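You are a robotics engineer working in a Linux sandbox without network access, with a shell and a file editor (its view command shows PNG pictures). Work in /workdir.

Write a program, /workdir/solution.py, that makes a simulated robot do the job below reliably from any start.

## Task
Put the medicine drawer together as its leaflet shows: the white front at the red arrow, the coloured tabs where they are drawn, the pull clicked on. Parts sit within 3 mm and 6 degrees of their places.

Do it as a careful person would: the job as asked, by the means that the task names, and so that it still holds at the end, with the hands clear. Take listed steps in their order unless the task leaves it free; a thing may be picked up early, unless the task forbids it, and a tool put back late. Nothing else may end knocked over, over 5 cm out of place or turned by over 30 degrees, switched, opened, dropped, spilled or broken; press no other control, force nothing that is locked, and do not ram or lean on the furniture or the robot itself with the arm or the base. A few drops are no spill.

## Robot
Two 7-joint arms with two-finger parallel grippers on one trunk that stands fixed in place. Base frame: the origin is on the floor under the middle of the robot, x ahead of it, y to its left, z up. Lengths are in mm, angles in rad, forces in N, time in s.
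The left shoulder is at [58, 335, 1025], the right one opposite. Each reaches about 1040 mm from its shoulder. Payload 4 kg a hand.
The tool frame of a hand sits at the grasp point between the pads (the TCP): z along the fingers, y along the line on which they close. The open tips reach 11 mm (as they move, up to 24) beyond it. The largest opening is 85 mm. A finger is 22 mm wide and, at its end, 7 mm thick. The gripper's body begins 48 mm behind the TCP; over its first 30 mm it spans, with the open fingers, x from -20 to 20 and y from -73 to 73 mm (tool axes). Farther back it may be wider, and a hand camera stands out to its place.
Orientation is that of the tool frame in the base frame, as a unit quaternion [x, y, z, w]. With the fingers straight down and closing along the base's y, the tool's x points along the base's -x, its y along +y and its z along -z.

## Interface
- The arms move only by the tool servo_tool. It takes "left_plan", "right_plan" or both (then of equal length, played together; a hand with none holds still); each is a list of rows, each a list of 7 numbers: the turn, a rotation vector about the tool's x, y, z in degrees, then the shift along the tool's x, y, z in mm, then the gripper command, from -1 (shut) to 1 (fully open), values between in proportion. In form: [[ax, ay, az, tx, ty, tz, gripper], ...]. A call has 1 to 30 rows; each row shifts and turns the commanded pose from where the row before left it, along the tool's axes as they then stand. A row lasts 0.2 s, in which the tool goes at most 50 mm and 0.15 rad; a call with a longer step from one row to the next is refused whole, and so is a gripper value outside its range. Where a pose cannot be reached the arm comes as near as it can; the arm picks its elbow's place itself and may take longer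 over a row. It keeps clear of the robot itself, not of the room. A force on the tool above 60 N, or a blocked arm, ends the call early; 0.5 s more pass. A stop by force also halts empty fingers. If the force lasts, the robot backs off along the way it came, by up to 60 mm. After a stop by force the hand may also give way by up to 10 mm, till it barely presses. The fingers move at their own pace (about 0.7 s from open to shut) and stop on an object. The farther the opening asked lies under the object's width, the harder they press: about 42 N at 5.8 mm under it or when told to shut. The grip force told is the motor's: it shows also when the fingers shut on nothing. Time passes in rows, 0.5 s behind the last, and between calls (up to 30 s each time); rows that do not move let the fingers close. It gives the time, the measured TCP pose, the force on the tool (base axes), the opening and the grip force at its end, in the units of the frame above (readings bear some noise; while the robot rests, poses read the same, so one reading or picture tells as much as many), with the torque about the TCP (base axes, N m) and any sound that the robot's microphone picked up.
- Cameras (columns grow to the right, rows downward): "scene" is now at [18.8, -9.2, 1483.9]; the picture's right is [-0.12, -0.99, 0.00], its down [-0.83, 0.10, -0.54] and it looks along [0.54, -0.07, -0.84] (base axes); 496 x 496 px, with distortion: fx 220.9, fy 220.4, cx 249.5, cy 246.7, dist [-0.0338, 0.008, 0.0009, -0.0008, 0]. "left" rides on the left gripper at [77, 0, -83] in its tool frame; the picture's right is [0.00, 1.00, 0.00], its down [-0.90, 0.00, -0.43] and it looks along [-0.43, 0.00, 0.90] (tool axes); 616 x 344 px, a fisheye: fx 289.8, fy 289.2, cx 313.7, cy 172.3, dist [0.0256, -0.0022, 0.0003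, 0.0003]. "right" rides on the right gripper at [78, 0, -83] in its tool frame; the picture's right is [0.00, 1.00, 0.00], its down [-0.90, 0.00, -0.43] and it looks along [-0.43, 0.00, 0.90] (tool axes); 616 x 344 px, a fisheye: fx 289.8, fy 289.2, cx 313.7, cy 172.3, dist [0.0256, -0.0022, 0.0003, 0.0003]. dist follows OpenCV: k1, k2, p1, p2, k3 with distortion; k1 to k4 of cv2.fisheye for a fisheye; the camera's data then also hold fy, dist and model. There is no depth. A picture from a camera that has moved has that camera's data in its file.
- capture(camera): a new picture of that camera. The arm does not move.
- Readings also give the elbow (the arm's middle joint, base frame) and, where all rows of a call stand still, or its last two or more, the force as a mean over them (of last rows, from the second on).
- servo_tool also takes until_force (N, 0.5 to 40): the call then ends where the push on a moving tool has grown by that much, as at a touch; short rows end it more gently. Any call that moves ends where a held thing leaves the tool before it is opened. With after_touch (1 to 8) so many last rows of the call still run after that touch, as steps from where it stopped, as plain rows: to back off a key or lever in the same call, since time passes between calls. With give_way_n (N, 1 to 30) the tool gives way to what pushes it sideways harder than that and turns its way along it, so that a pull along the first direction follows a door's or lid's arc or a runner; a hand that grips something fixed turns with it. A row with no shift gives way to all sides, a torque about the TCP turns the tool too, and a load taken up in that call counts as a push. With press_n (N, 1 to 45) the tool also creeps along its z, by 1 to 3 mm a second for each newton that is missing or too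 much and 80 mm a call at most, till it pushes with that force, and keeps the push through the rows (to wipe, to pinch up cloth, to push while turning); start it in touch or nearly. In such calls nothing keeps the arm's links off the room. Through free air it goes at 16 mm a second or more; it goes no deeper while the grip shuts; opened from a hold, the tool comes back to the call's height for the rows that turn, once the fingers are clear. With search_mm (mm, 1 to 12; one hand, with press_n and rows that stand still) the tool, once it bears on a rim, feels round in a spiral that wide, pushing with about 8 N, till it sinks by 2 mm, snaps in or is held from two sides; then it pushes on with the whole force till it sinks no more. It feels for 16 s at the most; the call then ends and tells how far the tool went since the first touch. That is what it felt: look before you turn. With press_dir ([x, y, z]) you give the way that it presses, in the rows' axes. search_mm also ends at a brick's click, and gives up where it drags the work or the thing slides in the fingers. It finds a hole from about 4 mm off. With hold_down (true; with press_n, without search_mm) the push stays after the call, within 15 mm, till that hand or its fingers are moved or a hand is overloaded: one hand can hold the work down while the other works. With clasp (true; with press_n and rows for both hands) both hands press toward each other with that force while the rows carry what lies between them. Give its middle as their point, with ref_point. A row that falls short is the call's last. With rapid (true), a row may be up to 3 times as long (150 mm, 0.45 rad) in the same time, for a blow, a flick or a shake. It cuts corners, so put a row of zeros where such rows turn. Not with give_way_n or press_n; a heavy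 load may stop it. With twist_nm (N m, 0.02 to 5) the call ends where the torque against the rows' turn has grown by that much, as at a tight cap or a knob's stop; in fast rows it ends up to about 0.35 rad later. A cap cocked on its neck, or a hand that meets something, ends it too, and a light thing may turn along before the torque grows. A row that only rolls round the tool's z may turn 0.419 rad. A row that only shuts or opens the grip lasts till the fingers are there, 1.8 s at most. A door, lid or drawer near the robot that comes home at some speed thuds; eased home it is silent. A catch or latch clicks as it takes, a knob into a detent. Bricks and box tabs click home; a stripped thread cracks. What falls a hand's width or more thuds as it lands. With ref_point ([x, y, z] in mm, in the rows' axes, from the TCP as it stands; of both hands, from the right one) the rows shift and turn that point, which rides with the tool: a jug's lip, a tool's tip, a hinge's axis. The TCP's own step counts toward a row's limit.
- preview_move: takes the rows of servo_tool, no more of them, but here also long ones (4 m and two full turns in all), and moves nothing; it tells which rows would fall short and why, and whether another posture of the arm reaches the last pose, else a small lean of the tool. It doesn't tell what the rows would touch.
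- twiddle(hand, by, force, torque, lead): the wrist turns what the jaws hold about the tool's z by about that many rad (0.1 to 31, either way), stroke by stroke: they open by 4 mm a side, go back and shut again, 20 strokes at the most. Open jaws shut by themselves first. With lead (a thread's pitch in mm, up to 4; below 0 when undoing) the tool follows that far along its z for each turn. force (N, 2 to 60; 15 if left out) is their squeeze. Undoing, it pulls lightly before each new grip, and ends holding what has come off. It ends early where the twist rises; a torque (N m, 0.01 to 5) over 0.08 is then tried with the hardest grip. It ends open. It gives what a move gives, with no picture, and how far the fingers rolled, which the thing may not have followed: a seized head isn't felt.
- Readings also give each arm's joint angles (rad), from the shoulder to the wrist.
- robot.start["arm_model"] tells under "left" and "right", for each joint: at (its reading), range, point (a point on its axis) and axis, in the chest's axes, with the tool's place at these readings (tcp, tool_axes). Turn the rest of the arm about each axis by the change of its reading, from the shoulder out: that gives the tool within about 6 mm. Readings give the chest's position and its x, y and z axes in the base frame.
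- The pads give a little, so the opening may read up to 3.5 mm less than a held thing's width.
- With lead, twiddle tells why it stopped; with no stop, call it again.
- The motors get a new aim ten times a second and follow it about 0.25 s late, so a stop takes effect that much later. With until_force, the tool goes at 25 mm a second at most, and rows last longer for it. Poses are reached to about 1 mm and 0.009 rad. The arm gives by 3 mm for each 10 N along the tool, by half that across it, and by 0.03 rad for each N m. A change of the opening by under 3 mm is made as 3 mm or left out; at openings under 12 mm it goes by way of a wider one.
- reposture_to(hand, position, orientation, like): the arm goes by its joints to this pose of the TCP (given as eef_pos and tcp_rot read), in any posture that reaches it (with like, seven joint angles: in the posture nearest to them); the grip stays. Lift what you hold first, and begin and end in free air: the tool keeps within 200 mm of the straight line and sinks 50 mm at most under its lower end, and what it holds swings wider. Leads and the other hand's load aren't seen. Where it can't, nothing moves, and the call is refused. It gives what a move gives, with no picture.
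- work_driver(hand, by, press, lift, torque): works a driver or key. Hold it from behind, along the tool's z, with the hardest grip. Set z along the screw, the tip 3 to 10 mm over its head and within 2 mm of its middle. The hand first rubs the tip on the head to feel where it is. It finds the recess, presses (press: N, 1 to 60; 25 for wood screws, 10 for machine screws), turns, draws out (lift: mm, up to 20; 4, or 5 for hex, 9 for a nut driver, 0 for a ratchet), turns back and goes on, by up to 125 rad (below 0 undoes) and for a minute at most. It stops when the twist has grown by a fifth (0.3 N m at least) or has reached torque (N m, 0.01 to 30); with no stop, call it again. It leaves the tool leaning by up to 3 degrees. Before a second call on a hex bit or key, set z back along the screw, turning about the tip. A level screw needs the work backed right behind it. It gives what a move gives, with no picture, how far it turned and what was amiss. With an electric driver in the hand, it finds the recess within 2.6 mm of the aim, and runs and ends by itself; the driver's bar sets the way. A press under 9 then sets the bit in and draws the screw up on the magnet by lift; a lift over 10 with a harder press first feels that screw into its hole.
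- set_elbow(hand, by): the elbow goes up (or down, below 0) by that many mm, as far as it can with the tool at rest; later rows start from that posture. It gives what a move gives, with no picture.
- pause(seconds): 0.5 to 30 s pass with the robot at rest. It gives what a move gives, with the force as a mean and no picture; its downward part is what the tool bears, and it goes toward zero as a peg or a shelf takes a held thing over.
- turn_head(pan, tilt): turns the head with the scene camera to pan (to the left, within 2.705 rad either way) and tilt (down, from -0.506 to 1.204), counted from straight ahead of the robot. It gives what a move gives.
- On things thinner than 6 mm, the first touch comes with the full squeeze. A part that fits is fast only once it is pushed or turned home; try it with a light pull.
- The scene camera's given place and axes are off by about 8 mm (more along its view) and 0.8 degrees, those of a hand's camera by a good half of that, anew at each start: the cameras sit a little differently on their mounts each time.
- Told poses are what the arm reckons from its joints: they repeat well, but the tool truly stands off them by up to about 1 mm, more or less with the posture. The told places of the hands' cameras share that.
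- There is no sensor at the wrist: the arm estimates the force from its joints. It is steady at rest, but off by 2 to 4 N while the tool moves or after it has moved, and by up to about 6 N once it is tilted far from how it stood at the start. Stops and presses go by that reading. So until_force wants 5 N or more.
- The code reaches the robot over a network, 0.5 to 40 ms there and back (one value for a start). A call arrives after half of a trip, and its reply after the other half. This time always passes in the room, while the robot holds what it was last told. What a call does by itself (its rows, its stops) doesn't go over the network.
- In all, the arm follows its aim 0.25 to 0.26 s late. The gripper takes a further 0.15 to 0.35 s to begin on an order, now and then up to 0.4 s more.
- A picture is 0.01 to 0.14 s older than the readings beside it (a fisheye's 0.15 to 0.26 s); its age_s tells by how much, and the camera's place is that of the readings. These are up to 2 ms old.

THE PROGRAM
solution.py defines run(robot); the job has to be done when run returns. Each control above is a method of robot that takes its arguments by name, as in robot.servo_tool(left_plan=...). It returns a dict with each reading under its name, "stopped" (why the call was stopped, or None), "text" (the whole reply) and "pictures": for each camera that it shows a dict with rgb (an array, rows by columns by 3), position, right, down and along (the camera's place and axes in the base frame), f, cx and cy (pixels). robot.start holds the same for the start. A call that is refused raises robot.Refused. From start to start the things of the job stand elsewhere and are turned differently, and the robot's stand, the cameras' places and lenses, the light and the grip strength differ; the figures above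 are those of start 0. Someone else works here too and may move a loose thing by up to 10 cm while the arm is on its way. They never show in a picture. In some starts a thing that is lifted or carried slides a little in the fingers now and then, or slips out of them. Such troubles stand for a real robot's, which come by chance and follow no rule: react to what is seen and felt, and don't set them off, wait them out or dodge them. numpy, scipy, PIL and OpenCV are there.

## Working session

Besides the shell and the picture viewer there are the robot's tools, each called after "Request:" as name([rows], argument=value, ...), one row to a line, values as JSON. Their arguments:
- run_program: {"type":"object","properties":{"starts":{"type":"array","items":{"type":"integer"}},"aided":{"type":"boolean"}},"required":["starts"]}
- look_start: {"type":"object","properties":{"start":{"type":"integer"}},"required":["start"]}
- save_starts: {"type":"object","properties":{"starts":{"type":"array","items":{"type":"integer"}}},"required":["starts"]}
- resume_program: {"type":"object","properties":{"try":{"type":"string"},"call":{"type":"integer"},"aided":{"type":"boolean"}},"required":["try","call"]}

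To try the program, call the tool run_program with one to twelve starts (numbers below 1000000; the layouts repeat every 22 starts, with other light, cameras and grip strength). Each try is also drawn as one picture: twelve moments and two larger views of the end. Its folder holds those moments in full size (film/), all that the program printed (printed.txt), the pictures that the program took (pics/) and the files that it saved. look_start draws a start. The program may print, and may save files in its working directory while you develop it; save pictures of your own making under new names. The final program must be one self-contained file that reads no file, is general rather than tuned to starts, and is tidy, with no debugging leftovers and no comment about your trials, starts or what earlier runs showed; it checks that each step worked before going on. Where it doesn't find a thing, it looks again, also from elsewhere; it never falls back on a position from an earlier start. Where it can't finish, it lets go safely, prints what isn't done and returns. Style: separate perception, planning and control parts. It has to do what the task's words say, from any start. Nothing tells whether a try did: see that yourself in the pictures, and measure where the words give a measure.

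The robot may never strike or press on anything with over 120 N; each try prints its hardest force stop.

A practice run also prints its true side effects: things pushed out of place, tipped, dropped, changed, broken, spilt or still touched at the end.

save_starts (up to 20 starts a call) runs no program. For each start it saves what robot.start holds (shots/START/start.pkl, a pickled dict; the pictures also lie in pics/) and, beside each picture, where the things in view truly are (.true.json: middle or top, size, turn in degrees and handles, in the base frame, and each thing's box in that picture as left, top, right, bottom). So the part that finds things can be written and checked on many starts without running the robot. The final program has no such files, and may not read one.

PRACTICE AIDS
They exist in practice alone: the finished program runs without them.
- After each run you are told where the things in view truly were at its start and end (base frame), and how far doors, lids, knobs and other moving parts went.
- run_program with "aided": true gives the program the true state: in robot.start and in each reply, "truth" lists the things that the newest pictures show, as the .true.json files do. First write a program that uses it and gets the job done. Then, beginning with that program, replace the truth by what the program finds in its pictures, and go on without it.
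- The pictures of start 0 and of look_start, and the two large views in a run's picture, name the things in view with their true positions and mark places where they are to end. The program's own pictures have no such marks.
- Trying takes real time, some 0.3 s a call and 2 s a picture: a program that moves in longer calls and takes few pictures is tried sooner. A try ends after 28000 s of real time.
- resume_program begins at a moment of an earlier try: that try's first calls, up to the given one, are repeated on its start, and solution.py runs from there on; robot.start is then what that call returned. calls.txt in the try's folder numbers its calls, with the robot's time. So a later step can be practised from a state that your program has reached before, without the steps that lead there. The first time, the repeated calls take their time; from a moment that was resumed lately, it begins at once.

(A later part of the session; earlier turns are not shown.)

View /tmp/a.png

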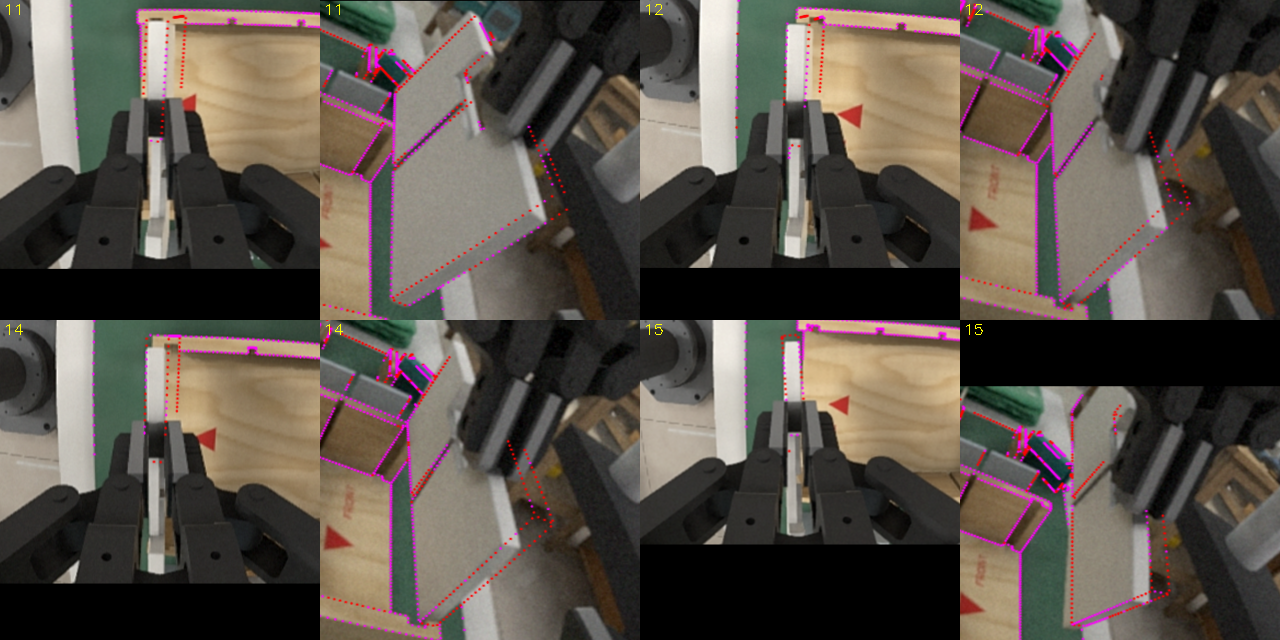

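```bash
cd /workdir && wc -l src/*.py && cat src/10_geometry.py src/20_kit.py
```

```text
   278 src/10_geometry.py
   141 src/20_kit.py
   305 src/30_perception.py
   121 src/32_search.py
   263 src/35_scene.py
   241 src/40_control.py
   537 src/50_plan.py
   420 src/60_task.py
  2306 total
"""Puts the medicine drawer together in the order of its leaflet.

One hand holds a part over its place while both hand cameras measure how it
stands to its grooves; then it is lowered by feel, let go and looked at again.
A part that has left its stand or the fingers is searched for, taken as it lies
and, where that grasp won't do, handed to the other hand.
Lengths are in mm, angles in degrees, poses are 4 x 4 matrices in the base frame.
"""
import contextlib
import functools
import itertools
from dataclasses import dataclass

import cv2
import numpy as np
from scipy.spatial import cKDTree
from scipy.spatial.transform import Rotation


class Trouble(Exception):
    """A step did not work."""


# ----------------------------------------------------------------------------
# Geometry; most of it also takes arrays of poses
# ----------------------------------------------------------------------------
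X, Y, Z = np.eye(3)
inverse = np.linalg.inv


def length(v):
    return np.linalg.norm(v, axis=-1)


def unit(v):
    return v / (length(v)[..., None] + 1e-12)


def dot(a, b):
    return (a * b).sum(-1)


def angle_between(a, b):
    return np.degrees(np.arctan2(length(np.cross(a, b)), dot(a, b)))


def turn(vector):
    """Rotation matrix of a rotation vector."""
    return Rotation.from_rotvec(np.radians(vector)).as_matrix()


def pose(position=(0, 0, 0), R=np.eye(3)):
    position = np.asarray(position, float)
    T = np.zeros(np.broadcast_shapes(position.shape[:-1], R.shape[:-2]) + (4, 4))
    T[..., :3, :3], T[..., :3, 3], T[..., 3, 3] = R, position, 1
    return T


def carry(T, points):
    points = np.asarray(points, float)
    shift = T[..., None, :3, 3] if T.ndim > 2 and points.ndim > 1 else T[..., :3, 3]
    return points @ np.swapaxes(T[..., :3, :3], -1, -2) + shift


def motion(step):
    """Pose of a step: a shift (its first three numbers) and a turn."""
    return pose(step[..., :3], turn(step[..., 3:]))


def difference(A, B):
    """The step, in the axes of A, that takes pose A to pose B."""
    D = inverse(A) @ B
    angles = np.degrees(Rotation.from_matrix(D[..., :3, :3]).as_rotvec())
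    return np.concatenate([D[..., :3, 3], angles], axis=-1)


def near(A, B, distance, angle):
    step = difference(A, B)
    return (length(step[..., :3]) < distance) & (length(step[..., 3:]) < angle)


def shifted(T, shift):
    return pose(shift) @ T


def backed(T, distance):
    """A hand's pose drawn back along its fingers."""
    return T @ pose(-distance * Z)


def turned_about(T, point, vector):
    return pose(point, turn(vector)) @ pose(-point) @ T


def grid(ranges):
    """All steps with the given (reach, spacing) on some of the six axes."""
    axes = [np.arange(-r[0], r[0] + 1e-6, r[1]) if r else [0.0] for r in map(ranges.get, range(6))]
    return np.stack(np.meshgrid(*axes), axis=-1).reshape(-1, 6)


def box(x0, x1, y0, y1, z0, z1):
    return np.sort([[x0, y0, z0], [x1, y1, z1]], axis=0).astype(float)


def both_sides(x0, x1, y0, y1, z0, z1):
    return [box(x0, x1, y0, y1, z0, z1), box(x0, x1, -y0, -y1, z0, z1)]


def box_corners(boxes):
    return boxes[:, np.array(list(np.ndindex(2, 2, 2))), np.arange(3)]


def cast(boxes, eye, rays):
    """How far each ray goes from the eye till it enters one of the boxes."""
    enter, leave = 0.0, np.inf
    rays = np.where(np.abs(rays) < 1e-9, 1e-9, rays)
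    for axis in range(3):
        a = (boxes[:, 0, axis] - eye[axis]) / rays[:, axis, None]
        b = (boxes[:, 1, axis] - eye[axis]) / rays[:, axis, None]
        enter = np.maximum(enter, np.minimum(a, b))
        leave = np.minimum(leave, np.maximum(a, b))
    return np.where(enter < leave - 1e-3, enter, np.inf).min(axis=1)


def in_sight(eye, points, things):
    """Which points are not hidden from the eye by one of the things (boxes, pose)."""
    rays, distance = unit(points - eye), length(points - eye)
    seen = np.ones(len(points), bool)
    for boxes, T in things:
        seen[seen] = cast(boxes, carry(inverse(T), eye), rays[seen] @ T[:3, :3]) > distance[seen] - 0.3
    return seen


def gaps(boxes, poses, others, T):
    """How far boxes at each of some poses stay from other boxes at T; below 0 they overlap."""
    relative = (inverse(T) @ poses).reshape(-1, 4, 4).astype(np.float32)
    middles, other_middles = (b.mean(1).T.astype(np.float32) for b in (boxes, others))
    halves, other_halves = ((b[:, 1] - b[:, 0]).T.astype(np.float32) / 2 for b in (boxes, others))
    found = [np.zeros(0)]
    for first in range(0, len(relative), 200):
        R, shift = relative[first:first + 200, :3, :3], relative[first:first + 200, :3, 3:]
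        own = np.swapaxes(R, 1, 2)
        fixed = np.broadcast_to(np.eye(3, dtype=np.float32), own.shape)
        crossed = np.cross(own[:, :, None], fixed[:, None]).reshape(-1, 9, 3)
        axes = unit(np.concatenate([own, fixed, crossed + 1e-5], axis=1))      # that may part two boxes
        apart = np.abs((axes @ R @ middles + axes @ shift)[..., None] - (axes @ other_middles)[:, :, None])
        apart -= (np.abs(axes @ R) @ halves)[..., None]
        apart -= (np.abs(axes) @ other_halves)[:, :, None]
        found.append(apart.max(1).min((1, 2)))
    return np.concatenate(found)


def directions(count):
    """Directions spread evenly over the sphere."""
    z, angle = 1 - (2 * np.arange(count) + 1) / count, np.arange(count) * np.pi * (3 - np.sqrt(5))
    return np.c_[np.sqrt(1 - z * z)[:, None] * np.c_[np.cos(angle), np.sin(angle)], z]


SIGHTS = directions(1500)


class Shape:
    """A union of boxes, with points sampled along its edges."""

    def __init__(self, boxes, pitch=2.5, flips=()):
        self.boxes = np.array(boxes)
        self.low, self.high = self.boxes[:, 0].min(0), self.boxes[:, 1].max(0)
        self.middle, self.size = (self.low + self.high) / 2, self.high - self.low
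        self.outline = np.array([[self.low, self.high]])
        self.symmetries = [self.flip(180 * axis) for axis in (np.zeros(3), *flips)]
        edges = np.vstack([self._edge(corners, axis, sides, pitch) for corners in self.boxes
                           for axis in range(3) for sides in np.ndindex(2, 2)])
        self.points, self.directions = edges[:, :3], edges[:, 3:]

    def flip(self, vector):
        """A turn of the shape about its middle."""
        return turned_about(np.eye(4), self.middle, vector)

    def lookalikes(self):
        """No turn, and the turns that leave the shape's outline much as it is, but not the shape."""
        turns = [self.flip(v) for v in np.degrees(Rotation.create_group("O").as_rotvec())]
        kept = []
        for T in sorted(turns, key=lambda T: -np.trace(T)):
            same = any(near(K @ S, T, 1, 1) for K in kept for S in self.symmetries)
            if not same and np.abs(np.abs(T[:3, :3]) @ self.size - self.size).max() < 5:
                kept.append(T)
        return kept

    def telltales(self, points, directions):
        """Which of some edge samples a lookalike does not have."""
        found = np.zeros(len(points), bool)
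        for F in self.lookalikes[1:]:
            others = cKDTree(np.c_[carry(F, self.points), 4 * np.abs(self.directions @ F[:3, :3].T)])
            found |= others.query(np.c_[points, 4 * directions])[0] > 1.7
        return found

    def contains(self, points):
        points = points[:, None]
        return ((points > self.boxes[:, 0]) & (points < self.boxes[:, 1])).all(2).any(1)

    def _edge(self, corners, axis, sides, pitch):
        """Samples on one edge of a box, leaving out where it is only a seam."""
        a, b = (axis + 1) % 3, (axis + 2) % 3
        span = corners[1, axis] - corners[0, axis]
        count = int(np.clip(round(span / pitch), 1, 70))
        points = np.zeros((count, 3))
        points[:, axis] = corners[0, axis] + (np.arange(count) + 0.5) * span / count
        points[:, a], points[:, b] = corners[sides[0], a], corners[sides[1], b]
        aside = 0.05 * np.eye(3)
        filled = sum(self.contains(points + i * aside[a] + j * aside[b]).astype(int)
                     for i in (-1, 1) for j in (-1, 1))
        points = points[filled % 2 == 1]
        return np.c_[points, np.tile(np.eye(3)[axis], (len(points), 1))]

    def skin(self):
        """Patches of the surface: their middles, and their areas as seen from each of the SIGHTS."""
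        patches, pitch = [], np.sqrt(np.sort(self.size)[1:].prod() / 50)
        for (low, high), axis, side in itertools.product(self.boxes, range(3), (0, 1)):
            counts = np.where(np.arange(3) == axis, 1, np.ceil((high - low) / pitch)).astype(int)
            cell = (high - low) / counts
            for index in np.ndindex(*counts):
                point, normal = low + (np.array(index) + 0.5) * cell, np.eye(3)[axis] * (2 * side - 1)
                point += normal * (cell[axis] / 2 + 0.01)
                if not self.contains(point[None])[0]:
                    area = np.maximum(SIGHTS @ normal, 0) * cell.prod() / cell[axis]
                    patches.append((point, area * np.isinf(cast(self.boxes, point, SIGHTS))))
        points, areas = map(np.array, zip(*patches))
        return points, areas.T


class Body:
    """A shape and where it is believed to be; it moves along with its base."""

    def __init__(self, name, shape, local, base=None, colour=None):
        self.name, self.shape, self.colour = name, shape, colour
        self.put(local, base)

    def put(self, local, base=None):
        self.local, self.base = local.copy(), base

    def put_at(self, T, base):
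        self.put(inverse(base.T) @ T, base)

    @property
    def T(self):
        return self.base.T @ self.local if self.base else self.local

    @property
    def chain(self):
        """The body itself and all that it rests on."""
        return [self] + (self.base.chain if self.base else [])

    @property
    def thing(self):
        return self.shape.boxes, self.T

    @property
    def middle(self):
        return carry(self.T, self.shape.middle)

    @property
    def corners(self):
        return carry(self.T, box_corners(self.shape.boxes).reshape(-1, 3))


def clearance(boxes, poses, bodies, far=25.0):
    """How far boxes at each of some poses stay from the bodies, up to far."""
    poses = np.reshape(poses, (-1, 4, 4))
    least = np.full(len(poses), far)
    for body in bodies:
        close = np.flatnonzero(least > 0)
        close = close[gaps(boxes, poses[close], body.shape.outline, body.T) < least[close]]
        least[close] = np.minimum(least[close], gaps(boxes, poses[close], body.shape.boxes, body.T))
    return least


# ----------------------------------------------------------------------------
# The kit: shapes of its pieces and what the leaflet shows
# ----------------------------------------------------------------------------
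# The kit's frame lies on the board under the carcass's middle, x toward the
# drawer's back. A part's frame lies in the middle of its lower edge, x along
# its thickness, y along its length, z up.
FLOOR, RIM = 5.0, 55.0
PLAY = 0.4
GROOVES = ((-100, 4), (-50, 2), (0, 2), (50, 2), (100, 4))     # place, half thickness


def spans(start, end, gaps):
    """What is left of a stretch when grooves (place, half thickness) are cut from it."""
    cuts = [c + s * (half + PLAY) for c, half in gaps for s in (-1, 1)]
    return np.reshape([start, *cuts, end], (-1, 2))


def carcass_boxes():
    boxes = [box(-112, 112, -79, 79, 0, FLOOR)]
    for s in (-1, 1):
        boxes.append(box(-112, 112, s * 74, s * 79, FLOOR, RIM))
        boxes += [box(a, b, s * 70, s * 74, FLOOR, RIM) for a, b in spans(-112, 112, GROOVES)]
    return boxes


def wall_boxes(inward, height):
    """The front or back, with the groove on its inner face."""
    return ([box(-4 * inward, inward, -73.6, 73.6, 0, height)]
            + both_sides(inward, 4 * inward, 2.4, 73.6, 0, height))


def rails(x, y, half_thickness, half_length):
    inner = half_thickness + 0.5
    return [box(x + s * inner, x + s * (inner + 7), y - half_length, y + half_length, 0, 11)
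            for s in (-1, 1)]


def stand_boxes():
    """The stands on the board, in which the parts wait."""
    boxes = [box(-103.8, -96.2, -257, -193, 0, 30)]
    for x, half in ((-130, 4), (-70, 4), (-10, 2), (50, 2), (110, 2)):
        boxes += rails(x, 205, half, 55)
    boxes += [box(-80, 60, -135 + s * 2.5, -135 + s * 9.5, 0, 11) for s in (-1, 1)]
    boxes += [box(x - 1.8, x + 1.8, -217, -183, 0, 22) for x in (-10, 50, 110)]
    return boxes + rails(-20, -268, 1, 20)


CARCASS = Shape(carcass_boxes())
BOARD = Shape([box(-170, 150, -310, 310, -11, 0)], pitch=4)
STANDS = Shape(stand_boxes(), pitch=4)
BACK = Shape(wall_boxes(-1, 50), flips=[X])
FRONT = Shape(wall_boxes(1, 52) + both_sides(-4, 4, 25, 73.6, 52, 70))
SHORT = Shape([box(-2, 2, -73.6, 73.6, 23, 46)] + both_sides(-2, 2, 2.4, 73.6, 0, 23), flips=[Z])
LONG = Shape([box(-2, 2, -98.6, 98.6, 0, 23)]
             + [box(-2, 2, a, b, 23, 46) for a, b in spans(-98.6, 98.6, GROOVES[1:4])], flips=[Z])
TAB = Shape([box(-5.4, 5.4, -15, 15, 14, 32), box(-5.4, -2.4, -15, 15, 0, 14),
             box(2.4, 5.4, -15, 15, 0, 14)], pitch=1.5, flips=[Z])
PULL = Shape([box(-7.3, -4.4, -31, 31, 0, 38.5), box(4.4, 7.3, -31, 31, 21.5, 38.5),
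              box(-4.4, 4.4, -24.6, 24.6, 21.5, 38.5), box(-27.4, -7.3, -31, 31, 0, 4.2),
              box(-13.3, -10.2, -21.5, 21.5, 4.2, 8.2)]
             + both_sides(-10.2, -7.3, 25.6, 31, 4.2, 25)
             + both_sides(-13.3, -10.2, 21.5, 31, 4.2, 25), pitch=1.5)
PLATE = Shape([box(-1, 1, -25, 25, 0, 36)], pitch=1.5, flips=[Z])
# Lines along the lettering on both faces of the plate.
LETTERING = grid({0: (1.1, 2.2), 2: (1.5, 1.5)})[:, None, :3] + np.arange(-17, 17.1, 0.5)[:, None] * Y + 22.5 * Z

TABLE = Shape([box(-400, 600, -900, 900, -60, -11)])
APRONS = [Shape([box(-195, 150, -y, y, -60, -11)]) for y in (345, 480)]     # where things that fall may lie
# Room that is left to other things on the table: low ones beside the board, tall ones behind it.
BESIDE = Shape([box(-200, 200, 350, 900, -11, 20), box(-200, 200, -900, -340, -11, 40),
                box(175, 600, -900, 900, -11, 90), box(195, 600, -900, 900, -11, 280)])

LEAFLET_AXES = turn(17 * Y) @ np.c_[-Y, Z, -X]                  # it leans back behind the board: right, up, out
LENGTHWISE = turn(90 * Z)
PARTS = {                                                       # shape, colour, pose in its stand
    "back": (BACK, "wood", pose((-70, 205, 0))),
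    "front": (FRONT, "white", pose((-130, 205, 0))),
    "long divider": (LONG, "grey", pose((-10, -135, 0), LENGTHWISE)),
    "first short divider": (SHORT, "grey", pose((-10, 205, 0))),
    "second short divider": (SHORT, "grey", pose((50, 205, 0))),
    "third short divider": (SHORT, "grey", pose((110, 205, 0))),
    "red tab": (TAB, "red", pose((-10, -200, 8))),
    "yellow tab": (TAB, "yellow", pose((50, -200, 8))),
    "blue tab": (TAB, "blue", pose((110, -200, 8))),
    "pull": (PULL, "teal", pose((-100, -225, 9))),
    "name plate": (PLATE, "cream", pose((-20, -268, 0))),
}


def kit_shape():
    """Board, carcass and the parts that stand fast in their stands, as one shape."""
    boxes = [*BOARD.boxes, *STANDS.boxes, *CARCASS.boxes]
    for shape, _, home in PARTS.values():
        if shape is not PULL:
            boxes += list(np.sort(carry(home, shape.boxes), axis=1))
    return Shape(boxes, pitch=5)


@dataclass
class Place:
    """Where a part is to end, and how it gets there from above."""
    base: Body
    local: np.ndarray
    depth: float                # from the mouth of its grooves down to its seat
    aside: float = 0.0          # how far along its x it has to come down to the mouth
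    clicks: bool = False

    def at(self, height=0.0, aside=0.0):
        return self.base.T @ self.local @ pose((aside, 0, height))

    def miss(self, part):
        """The step from the seat to a part's pose, whichever way round the part may sit."""
        steps = difference(self.at(), part.T @ np.array(part.shape.symmetries))
        return steps[length(steps[:, 3:]).argmin()]

    def has(self, part):
        """Whether a part is in its grooves, at any height."""
        step = self.miss(part)
        return length(step[:2]) < 2.4 and -3 < step[2] < self.depth - 4 and length(step[3:]) < 5


def leaflet(carcass, parts, drawn):
    """The leaflet's steps in their order, each as {part: place}; its plan has the tabs {colour: (x, y)}."""
    back, front, long, first, second, third, *tabs, pull, plate = parts.values()
    dividers = {50: first, 0: second, -50: third}

    def groove(x, R=np.eye(3)):
        return Place(carcass, pose((x, 0, FLOOR), R), RIM - FLOOR)

    def astride(x, y):
        return Place(dividers[x], pose((0, y, 32)), 14)

    return [{back: groove(100)},
            {front: groove(-100)},
            {long: groove(0, LENGTHWISE)},
            {divider: groove(x) for x, divider in dividers.items()},
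            {tab: astride(*drawn[tab.colour]) for tab in tabs},
            {pull: Place(front, pose((0, 0, 30.6)), 18, clicks=True)},
            {plate: Place(pull, pose((-8.75, 0, 4.2)), 21, aside=-4)}]
```

```bash
cd /workdir && cat src/30_perception.py src/32_search.py
```

```text
# ----------------------------------------------------------------------------
# Perception
# ----------------------------------------------------------------------------
class View:
    """A picture with its lens and its camera's pose."""

    def __init__(self, picture, name, mount=None, hands=()):
        self.name = name
        self.rgb = picture["rgb"].astype(np.float32)
        self.smooth = cv2.GaussianBlur(self.rgb, (0, 0), 0.7)
        axes = np.array([picture["right"], picture["down"], picture["along"]], float).T
        self.told = pose(picture["position"], Rotation.from_matrix(axes).as_matrix())
        self.mount = np.eye(4) if mount is None else mount      # the camera's error on its hand
        self.error = np.eye(4)                                  # the arm's error at this pose
        self.focal = np.array([picture["f"], picture.get("fy", picture["f"])])
        self.centre = np.array([picture["cx"], picture["cy"]])
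        self.dist = np.array(picture["dist"], float)
        self.fisheye = picture.get("model") == "fisheye"
        self.hands = list(hands)                                # (boxes, pose) that may hide things

    @property
    def T(self):
        return self.told @ self.mount @ self.error

    def pixels(self, local):
        """Pixels of points given in the camera's frame."""
        k = self.dist
        xy = local[..., :2]
        if self.fisheye:
            r = np.linalg.norm(xy, axis=-1, keepdims=True) + 1e-9
            t = np.arctan2(r, local[..., 2:])
            t2 = t * t
            xy = xy / r * t * (1 + t2 * (k[0] + t2 * (k[1] + t2 * (k[2] + t2 * k[3]))))
        else:
            xy = xy / np.maximum(local[..., 2:], 1.0)
            r2 = np.minimum((xy * xy).sum(-1, keepdims=True), 4.0)
            tangent = k[[3, 2]]
            xy = (xy * (1 + r2 * (k[0] + r2 * (k[1] + r2 * k[4])))
                  + 2 * xy * (xy @ tangent)[..., None] + r2 * tangent)
        return xy * self.focal + self.centre

    def project(self, points):
        return self.pixels(carry(inverse(self.T), points))

    def inside(self, pixels, margin=5):
        size = np.array(self.rgb.shape[1::-1])
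        return ((pixels > margin) & (pixels < size - 1 - margin)).all(-1)

    def sample(self, pixels, image=None):
        """Colours at an array of pixels with two leading axes."""
        pixels = pixels.astype(np.float32)
        return cv2.remap(self.smooth if image is None else image, pixels[..., 0], pixels[..., 1],
                         cv2.INTER_LINEAR, borderMode=cv2.BORDER_REPLICATE)

    def colours(self, points):
        return self.sample(self.project(points)[None])[0]

    def sees(self, points, bodies=()):
        """Which points lie in the picture and are not hidden by a hand or body."""
        eye = self.T[:3, 3]
        seen = self.inside(self.project(points)) & ((points - eye) @ self.T[:3, 2] > 10)
        seen[seen] = in_sight(eye, points[seen], self.hands + [body.thing for body in bodies])
        return seen

    def reached(self, T):
        """The pose to command for a pose that this view shows, given the arm's error here."""
        return pose(carry(self.told @ self.mount @ inverse(self.T), T[:3, 3]), T[:3, :3])

    def rays(self):
        """The direction in which each pixel of a hand's fisheye looks."""
        rows, columns = np.indices(self.rgb.shape[:2])
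        xy = (np.stack([columns, rows], axis=-1) - self.centre) / self.focal
        angles = np.linspace(0, 1.6, 200)
        spread = self.pixels(np.c_[np.sin(angles), 0 * angles, np.cos(angles)])[:, 0]
        angle = np.interp(length(xy), (spread - self.centre[0]) / self.focal[0], angles)[..., None]
        return np.concatenate([unit(xy) * np.sin(angle), np.cos(angle)], axis=-1) @ self.T[:3, :3].T

    def render(self, bodies):
        """For each pixel the distance to the nearest body and its index; -1 for a hand or nothing."""
        rays = self.rays().reshape(-1, 3)
        depth, label = np.full(len(rays), np.inf), np.full(len(rays), -1)
        things = [(i, *body.thing) for i, body in enumerate(bodies)] + [(-1, *hand) for hand in self.hands]
        for i, boxes, T in things:
            eye, local = carry(inverse(T), self.T[:3, 3]), rays @ T[:3, :3]
            outline = np.array([[boxes[:, 0].min(0), boxes[:, 1].max(0)]])
            index = np.flatnonzero(cast(outline, eye, local) < depth)
            distance = cast(boxes, eye, local[index])
            nearer = distance < depth[index]
            depth[index[nearer]], label[index[nearer]] = distance[nearer], i
        return depth.reshape(self.rgb.shape[:2]), label.reshape(self.rgb.shape[:2])


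class Edges:
    """The edge samples of one body that one view shows."""

    def __init__(self, view, body, bodies):
        self.view, self.body = view, body
        seen = view.sees(carry(body.T, body.shape.points), bodies)
        self.points, self.directions = body.shape.points[seen], body.shape.directions[seen]
        self.room = np.full(len(self.points), np.inf)           # pixels to the next edge beside it

    def keep(self, which):
        self.points, self.directions, self.room = self.points[which], self.directions[which], self.room[which]

    def locate(self):
        """Pixels of the samples, and the edges' normals there."""
        T = inverse(self.view.T) @ self.body.T
        pixels = self.view.pixels(carry(T, self.points))
        along = unit(self.view.pixels(carry(T, self.points + 0.5 * self.directions)) - pixels)
        return pixels, np.c_[-along[:, 1], along[:, 0]]

    def profiles(self, reach):
        """How fast the colour changes across each edge, every half pixel up to reach."""
        pixels, normals = self.locate()
        offsets = np.arange(-reach - 1, reach + 1.01, 0.5)
        line = pixels[:, None] + offsets[:, None] * normals[:, None]
        along = 1.2 * np.c_[normals[:, 1], -normals[:, 0]][:, None]
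        colour = sum(self.view.sample(line + s * along) for s in (-1, 0, 1)) / 3
        change = np.linalg.norm(colour[:, 2:] - colour[:, :-2], axis=2)
        return offsets[1:-1], change

    def match(self, reach):
        """Finds in the picture the edge that belongs to each sample."""
        pixels, self.normals = self.locate()
        offsets, change = self.profiles(reach)
        inner = change[:, 1:-1]
        peaks = (inner >= change[:, :-2]) & (inner > change[:, 2:])
        peaks &= np.abs(offsets[1:-1]) <= 0.55 * self.room[:, None]
        score = peaks * np.sqrt(inner) * np.exp(-(offsets[1:-1] / reach) ** 2)
        i, j = np.arange(len(pixels)), score.argmax(1) + 1
        a, b, c = change[i, j - 1], change[i, j], change[i, j + 1]
        found = score.max(1) > 0
        self.offsets = np.where(found, offsets[j] + 0.25 * (a - c) / np.minimum(a - 2 * b + c, -1e-6), reach)
        self.targets = pixels + self.offsets[:, None] * self.normals
        self.weights = found * np.clip((b - 3) / 12, 0, 1)

    def slopes(self):
        """Misses in pixels, and their slopes by a step of the view, the body or one of its bases."""
        local = carry(inverse(self.view.T) @ self.body.T, self.points)
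        pixels = self.view.pixels(local)
        g = np.stack([((self.view.pixels(local + 0.01 * e) - pixels) * self.normals).sum(1) / 0.01
                      for e in np.eye(3)], axis=1)
        slopes = {self.view: -np.c_[g, np.radians(np.cross(local, g))]}
        slopes[self.view.name] = slopes[self.view]
        for body in self.body.chain:
            T = inverse(body.T) @ self.view.T
            along = g @ T[:3, :3].T
            slopes[body] = np.c_[along, np.radians(np.cross(carry(T, local), along))]
        return ((pixels - self.targets) * self.normals).sum(1), slopes


def visible_edges(view, bodies, wanted=None):
    """Edges of the wanted bodies in a view, without those that blur into a nearer one."""
    sets = [e for e in (Edges(view, body, bodies) for body in bodies) if len(e.points)]
    if not sets:
        return []
    pixels, normals = (np.vstack(v) for v in zip(*(e.locate() for e in sets)))
    depth = np.concatenate([np.linalg.norm(carry(e.body.T, e.points) - view.T[:3, 3], axis=1) for e in sets])
    pairs = cKDTree(pixels).query_pairs(8, output_type="ndarray")
    i, j = np.vstack([pairs, pairs[:, ::-1]]).T
    gap = np.abs(((pixels[i] - pixels[j]) * normals[i]).sum(1))
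    beside = (gap > 0.4) & (np.abs((normals[i] * normals[j]).sum(1)) > 0.9)
    blurred = (gap < 2.2) & (depth[j] > depth[i] + 12)
    room = np.full(len(pixels), np.inf)
    np.minimum.at(room, i[beside & ~blurred], gap[beside & ~blurred])
    for e, own in zip(sets, np.split(room, np.cumsum([len(e.points) for e in sets]))):
        e.room = own
        e.keep(own > 2.2)
    return [e for e in sets if len(e.points) and (wanted is None or e.body in wanted)]


class Unknown:
    """A pose that a fit may change in place, held to its first value by a spread."""

    def __init__(self, T, spread):
        self.T, self.first = T, T.copy()
        self.stiffness = 1 / np.square(np.asarray(spread, float))


ARM_ERROR = (0.8, 0.8, 0.8, 0.2, 0.2, 0.2)
MOUNT_ERROR = (5, 5, 8, 0.6, 0.6, 0.6)
PIXEL_NOISE = 1.5


def fit(views, bodies, free, reaches=(2.5, 2, 1.5), arm_error=ARM_ERROR, mounts=False, wanted=None):
    """Moves the free bodies {body: spread}, and the cameras by an arm_error, till the edges meet the pictures."""
    unknowns = {body: Unknown(body.local, spread) for body, spread in free.items()}
    for view in views if arm_error else ():
        unknowns[view] = Unknown(view.error, arm_error)
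        unknowns[view].first = np.eye(4)
        if mounts:
            unknowns[view.name] = Unknown(view.mount, MOUNT_ERROR)
    column = {key: slice(6 * i, 6 * i + 6) for i, key in enumerate(unknowns)}
    size = 6 * len(unknowns)
    for reach in reaches:
        sets = [e for view in views for e in visible_edges(view, bodies, wanted)]
        for e in sets:
            e.match(reach)
        for scale in (reach / 2, reach / 3, reach / 4):
            H, g = np.zeros((size, size)), np.zeros(size)
            for key, unknown in unknowns.items():
                H[column[key], column[key]] = np.diag(unknown.stiffness)
                g[column[key]] = unknown.stiffness * difference(unknown.first, unknown.T)
            for e in sets:
                miss, slopes = e.slopes()
                J = np.zeros((len(miss), size))
                for key, slope in slopes.items():
                    if key in column:
                        J[:, column[key]] = slope
                weight = e.weights / (1 + (miss / scale) ** 2) / PIXEL_NOISE ** 2
                H += J.T @ (J * weight[:, None])
                g += J.T @ (weight * miss)
            step = -np.linalg.solve(H, g)
            for key, unknown in unknowns.items():
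                unknown.T[:] = unknown.T @ motion(step[column[key]])


def edge_votes(views, bodies, wanted):
    """For each visible edge sample of the wanted bodies, from 0 to 1, how well the pictures confirm it."""
    votes = [np.zeros(0)]
    for e in (e for view in views for e in visible_edges(view, bodies, wanted)):
        e.match(2)
        votes.append((np.abs(e.offsets) < 0.8) * e.weights)
    return np.concatenate(votes)


def support(views, bodies, wanted):
    votes = edge_votes(views, bodies, wanted)
    return votes.sum() / max(len(votes), 20)


def nudge(mover, views, bodies, wanted, steps):
    """Gives a body or view that one of many small steps which puts the edges on most contrast."""
    score = np.zeros(len(steps))
    for e in (e for view in views for e in visible_edges(view, bodies, wanted)):
        e.match(1)
        shifts = e.slopes()[1][mover] @ steps.T
        offsets, change = e.profiles(int(min(np.abs(shifts).max(), 60)) + 2)
        index = np.clip(np.rint((shifts - offsets[0]) * 2).astype(int), 0, len(offsets) - 1)
        score += np.take_along_axis(np.sqrt(np.minimum(change, 40)), index, axis=1).sum(0)
    reach = np.abs(steps).max(0) + 1e-9
    score *= 1 - 0.03 * np.square(steps / reach).sum(1)
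    T = mover.error if isinstance(mover, View) else mover.local
    T[:] = T @ motion(steps[score.argmax()])


def plan_picture(view, frame, xs, ys):
    """The view's colours on a grid in the x-y plane of a frame, and where it shows them."""
    points = carry(frame, np.stack(np.meshgrid(xs, ys, [0.0], indexing="ij"), axis=-1)[:, :, 0])
    pixels = view.project(points)
    return view.sample(pixels), view.inside(pixels, 1)


def find_board(view):
    """The kit's rough pose from the head camera: a green board with a pale carcass on it."""
    cell, best = 6.0, (0.0, None)
    xs, ys = np.arange(-210, 190, cell), np.arange(-350, 350, cell)
    u, v = np.meshgrid(xs, ys, indexing="ij")
    template = ((np.abs(u + 10) < 160) & (np.abs(v) < 310)).astype(np.float32)
    template[(np.abs(u - 15) < 125) & (np.abs(v) < 82)] = 0
    template[(u > -140) & (np.abs(v - 205) < 75)] *= 0.35
    template = (template - template.mean()) / (template.var() * template.size)
    wide_x, wide_y = np.arange(-500, 500, cell), np.arange(-900, 900, cell)
    for height in np.arange(630, 880, 30):
        for yaw in np.arange(-30, 31, 5):
            frame = pose((700, 0, height), turn(yaw * Z))
            colour, shown = plan_picture(view, frame, wide_x, wide_y)
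            red, green, _ = np.moveaxis(colour + 1, -1, 0)
            greenness = (np.clip(np.log(green / red) / 0.3, 0, 1) * shown).astype(np.float32)
            scores = cv2.matchTemplate(greenness, template, cv2.TM_CCORR)
            i, j = np.unravel_index(scores.argmax(), scores.shape)
            if scores[i, j] > best[0]:
                best = scores[i, j], frame @ pose((wide_x[i] - xs[0], wide_y[j] - ys[0], 0))
    return best


TAB_SPOTS = list(itertools.product((-50, 0, 50), (-36, 36)))       # on the short dividers, beside the long one
TAB_HUES = {"red": (1, 0, 0), "yellow": (0, -1, 0), "blue": (-0.5, 0.5, 0)}


def read_plan(view, frame):
    """Where the leaflet's plan from above has the tabs, as {colour: (x, y)}, if the view shows that plan."""
    colour, shown = plan_picture(view, frame, np.arange(-280, 280, 0.7), np.arange(-170, 170, 0.7))
    tint = tints(colour)
    warmth = tint[..., 0] - tint[..., 1]
    wood = ((warmth > np.median(warmth[shown]) + 0.22) & shown).astype(np.uint8)
    wood = cv2.morphologyEx(wood, cv2.MORPH_CLOSE, np.ones((7, 7)))
    signs = np.float32([(1, 1), (1, -1), (-1, -1), (-1, 1)])
    for contour in cv2.findContours(wood, cv2.RETR_EXTERNAL, cv2.CHAIN_APPROX_SIMPLE)[0]:
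        corners = contour[(contour[:, 0] @ signs.T).argmax(0), 0].astype(np.float32)
        area = cv2.contourArea(contour)
        if area < 2500 or abs(cv2.contourArea(corners) / area - 1) > 0.12:
            continue
        to_picture = cv2.getPerspectiveTransform(signs * np.float32((112, -79)) + 140, corners)
        plan = cv2.warpPerspective(tint, to_picture, (280, 280), flags=cv2.WARP_INVERSE_MAP | cv2.INTER_LINEAR)
        plan = cv2.blur(plan - np.median(plan[80:200, 50:230], axis=(0, 1)), (5, 15))
        hues = np.array([(plan[134 + y:147 + y, 128 + x:153 + x] @ np.transpose([*TAB_HUES.values()])).max((0, 1))
                         for x, y in TAB_SPOTS])
        second, best = np.sort(hues, axis=0)[-2:]
        note("plan", area, best, second, plan[140, :50, 0].min())
        if plan[140, :50, 0].min() < -0.35 and (best > second + 0.2).all():     # the pull is at its front
            return {name: TAB_SPOTS[i] for name, i in zip(TAB_HUES, hues.argmax(0))}
    return None


# Colours as log(red / green), log(blue / green) and log(brightness), each less the board's; then their spreads.
TINTS = {
    "green": ((0.0, 0.0, -0.1), (0.06, 0.035, 0.4)),
    "wood": ((0.49, -0.11, 0.35), (0.05, 0.055, 0.6)),
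    "brown": ((0.55, -0.19, 0.1), (0.06, 0.09, 0.5)),
    "table": ((0.33, 0.17, 0.95), (0.035, 0.035, 0.3)),
    "white": ((0.34, 0.14, 0.9), (0.045, 0.045, 0.45)),
    "cream": ((0.36, 0.03, 0.85), (0.045, 0.045, 0.4)),
    "grey": ((0.30, 0.19, 0.45), (0.045, 0.05, 0.45)),
    "red": ((1.4, 0.11, 0.1), (0.25, 0.08, 0.45)),
    "yellow": ((0.52, -1.25, 0.45), (0.07, 0.28, 0.45)),
    "blue": ((-0.2, 0.7, 0.2), (0.12, 0.12, 0.45)),
    "teal": ((-0.68, 0.21, 0.1), (0.2, 0.05, 0.45)),
}


def tints(rgb):
    logs = np.log(rgb + 8)
    return np.stack([logs[..., 0] - logs[..., 1], logs[..., 2] - logs[..., 1], logs.mean(-1)], axis=-1)


def unlikeness(tint, colour):
    mean, spread = TINTS[colour]
    return np.minimum(np.square((tint - mean) / spread).sum(-1), 14).astype(np.float32)


class Evidence:
    """How much more each pixel of a view looks like a part than like what is known to be there."""

    def __init__(self, view, part, others):
        self.view, self.shape = view, part.shape
        depth, label = view.render(others)
        colours = np.array([body.colour for body in others] + [""])[label]
        tint = tints(view.smooth)
        if (colours == "green").any():
            tint -= np.median(tint[colours == "green"], axis=0)
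        known = np.full(label.shape, 14.0)
        for colour in set(colours.ravel()) - {""}:
            there = cv2.dilate((colours == colour).astype(np.uint8), np.ones((3, 3))) > 0
            known[there] = np.minimum(known[there], unlikeness(tint[there], colour))
        own = unlikeness(tint, part.colour)
        odds = np.clip((known - own) / 8, -1, 1) - 0.25 * (own > 12)
        self.odds = (np.maximum(odds, -1) * (label >= 0)).astype(np.float32)
        self.depth = np.where(label >= 0, depth, 0).astype(np.float32)
        self.blurred = functools.cache(lambda blur: cv2.GaussianBlur(self.odds, (0, 0), blur))

    def at(self, local, odds):
        """The odds at points in the camera's frame, and whether the points are in view."""
        pixels = self.view.pixels(local)
        shown = self.view.inside(pixels, 0) & (length(local) < self.view.sample(pixels, self.depth) + 3)
        return self.view.sample(pixels, odds) * shown, shown

    def cover(self, poses, blur):
        """The odds summed over the part's outline, in square mm, roughly for each of many poses."""
        points, areas = self.shape.skin
        relative = (inverse(self.view.T) @ poses).astype(np.float32)
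        sight = (unit(inverse(relative)[:, :3, 3] - self.shape.middle) @ SIGHTS.T).argmax(1)
        return (self.at(carry(relative, points), self.blurred(blur))[0] * areas[sight]).sum(1)

    def about(self, T):
        """The odds of the pixels in the part's outline at one pose, and of those around it."""
        pixels = self.view.project(carry(T, self.shape.points))
        low, high = np.maximum([pixels.min(0) - 10, pixels.max(0) + 11], 0).astype(int)
        crop = np.s_[low[1]:high[1], low[0]:high[0]]
        rays = self.view.rays()[crop].reshape(-1, 3) @ T[:3, :3]
        distance = cast(self.shape.boxes, carry(inverse(T), self.view.T[:3, 3]), rays)
        within, odds = distance < self.depth[crop].ravel() + 1.5, self.odds[crop].ravel()
        return odds[within], odds[~within]


def overlap(evidence, T):
    """How well the part's outline at a pose and the pixels that look like it agree, from 0 to 1."""
    within, around = map(np.concatenate, zip(*(e.about(T) for e in evidence)))
    agreeing = np.maximum(within, 0).sum()
    return agreeing / (agreeing + np.maximum(-within, 0).sum() + around[around > 0.5].sum() + 20)


def likely_points(evidence, frame, low, high):
    """The points in a box of a frame where the views agree that the part is."""
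    axes = [np.arange(a, b, 5.0) for a, b in zip(low, high)]
    points = carry(frame, np.stack(np.meshgrid(*axes), axis=-1).reshape(len(axes[1]), -1, 3))
    total = votes = 0
    for e in evidence:
        odds, shown = e.at(carry(inverse(e.view.T), points), cv2.dilate(e.blurred(1.0), np.ones((3, 3))))
        total, votes = total + odds, votes + (odds > 0.3)
    return points[(total > 0.6) & (votes >= 2)], total[(total > 0.6) & (votes >= 2)]


def likely_poses(evidence, points, weights, obstacles, count=4):
    """The poses that cover most of the evidence, climbed to from random ones about the points."""
    shape, random = evidence[0].shape, np.random.default_rng(0)
    middle = pose(shape.middle)

    def score(centred, blur, solid=True):
        poses = centred.reshape(-1, 4, 4) @ inverse(middle)
        cover = np.maximum(sum(e.cover(poses, blur) for e in evidence), 0) + 1
        sunk = np.maximum(-clearance(shape.boxes, poses, obstacles, 0.1) - 1.5, 0) if solid else 0
        return (cover * np.exp(-sunk / 8)).reshape(centred.shape[:-2])

    faces = Rotation.create_group("O").as_matrix()[random.integers(24, size=5000)]
    askew = random.normal(size=(5000, 3)) * random.choice([0, 10, 30], size=(5000, 1))
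    R = turn(random.uniform(0, 360, (5000, 1)) * Z) @ turn(askew) @ faces
    chosen = random.choice(len(points), (5000, 2), p=weights ** 2 / (weights ** 2).sum())
    a, b = points[chosen[:, 0]], points[chosen[:, 1]]
    centred = pose(np.where(length(a - b)[:, None] < shape.size.max(), (a + b) / 2, a), R)
    centred = centred[np.argsort(-score(centred, 3.0, False))[:48]]
    for scale in np.geomspace(10, 1, 14):
        steps = random.normal(size=(len(centred), 30, 6)) * (random.random((len(centred), 30, 6)) < 0.5)
        steps *= scale * np.r_[np.full(3, 0.7), 60 / np.maximum(length(shape.size * (1 - np.eye(3))), 30)]
        steps[:, 0] = 0
        tried = centred[:, None] @ motion(steps.reshape(-1, 6)).reshape(len(centred), -1, 4, 4)
        scores = score(tried, 2.0 if scale > 4 else 1.0)
        order = np.argsort(-scores.max(1))[:max(12, int(0.85 * len(centred)))]
        centred = tried[order, scores.argmax(1)[order]]
    alike, kept = [S @ F for S in shape.lookalikes for F in shape.symmetries], []
    for T in centred @ inverse(middle):
        if not any(near(K @ F @ middle, T @ middle, 6, 12) for K in kept for F in alike):
            kept.append(T)
    return kept[:count]
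```

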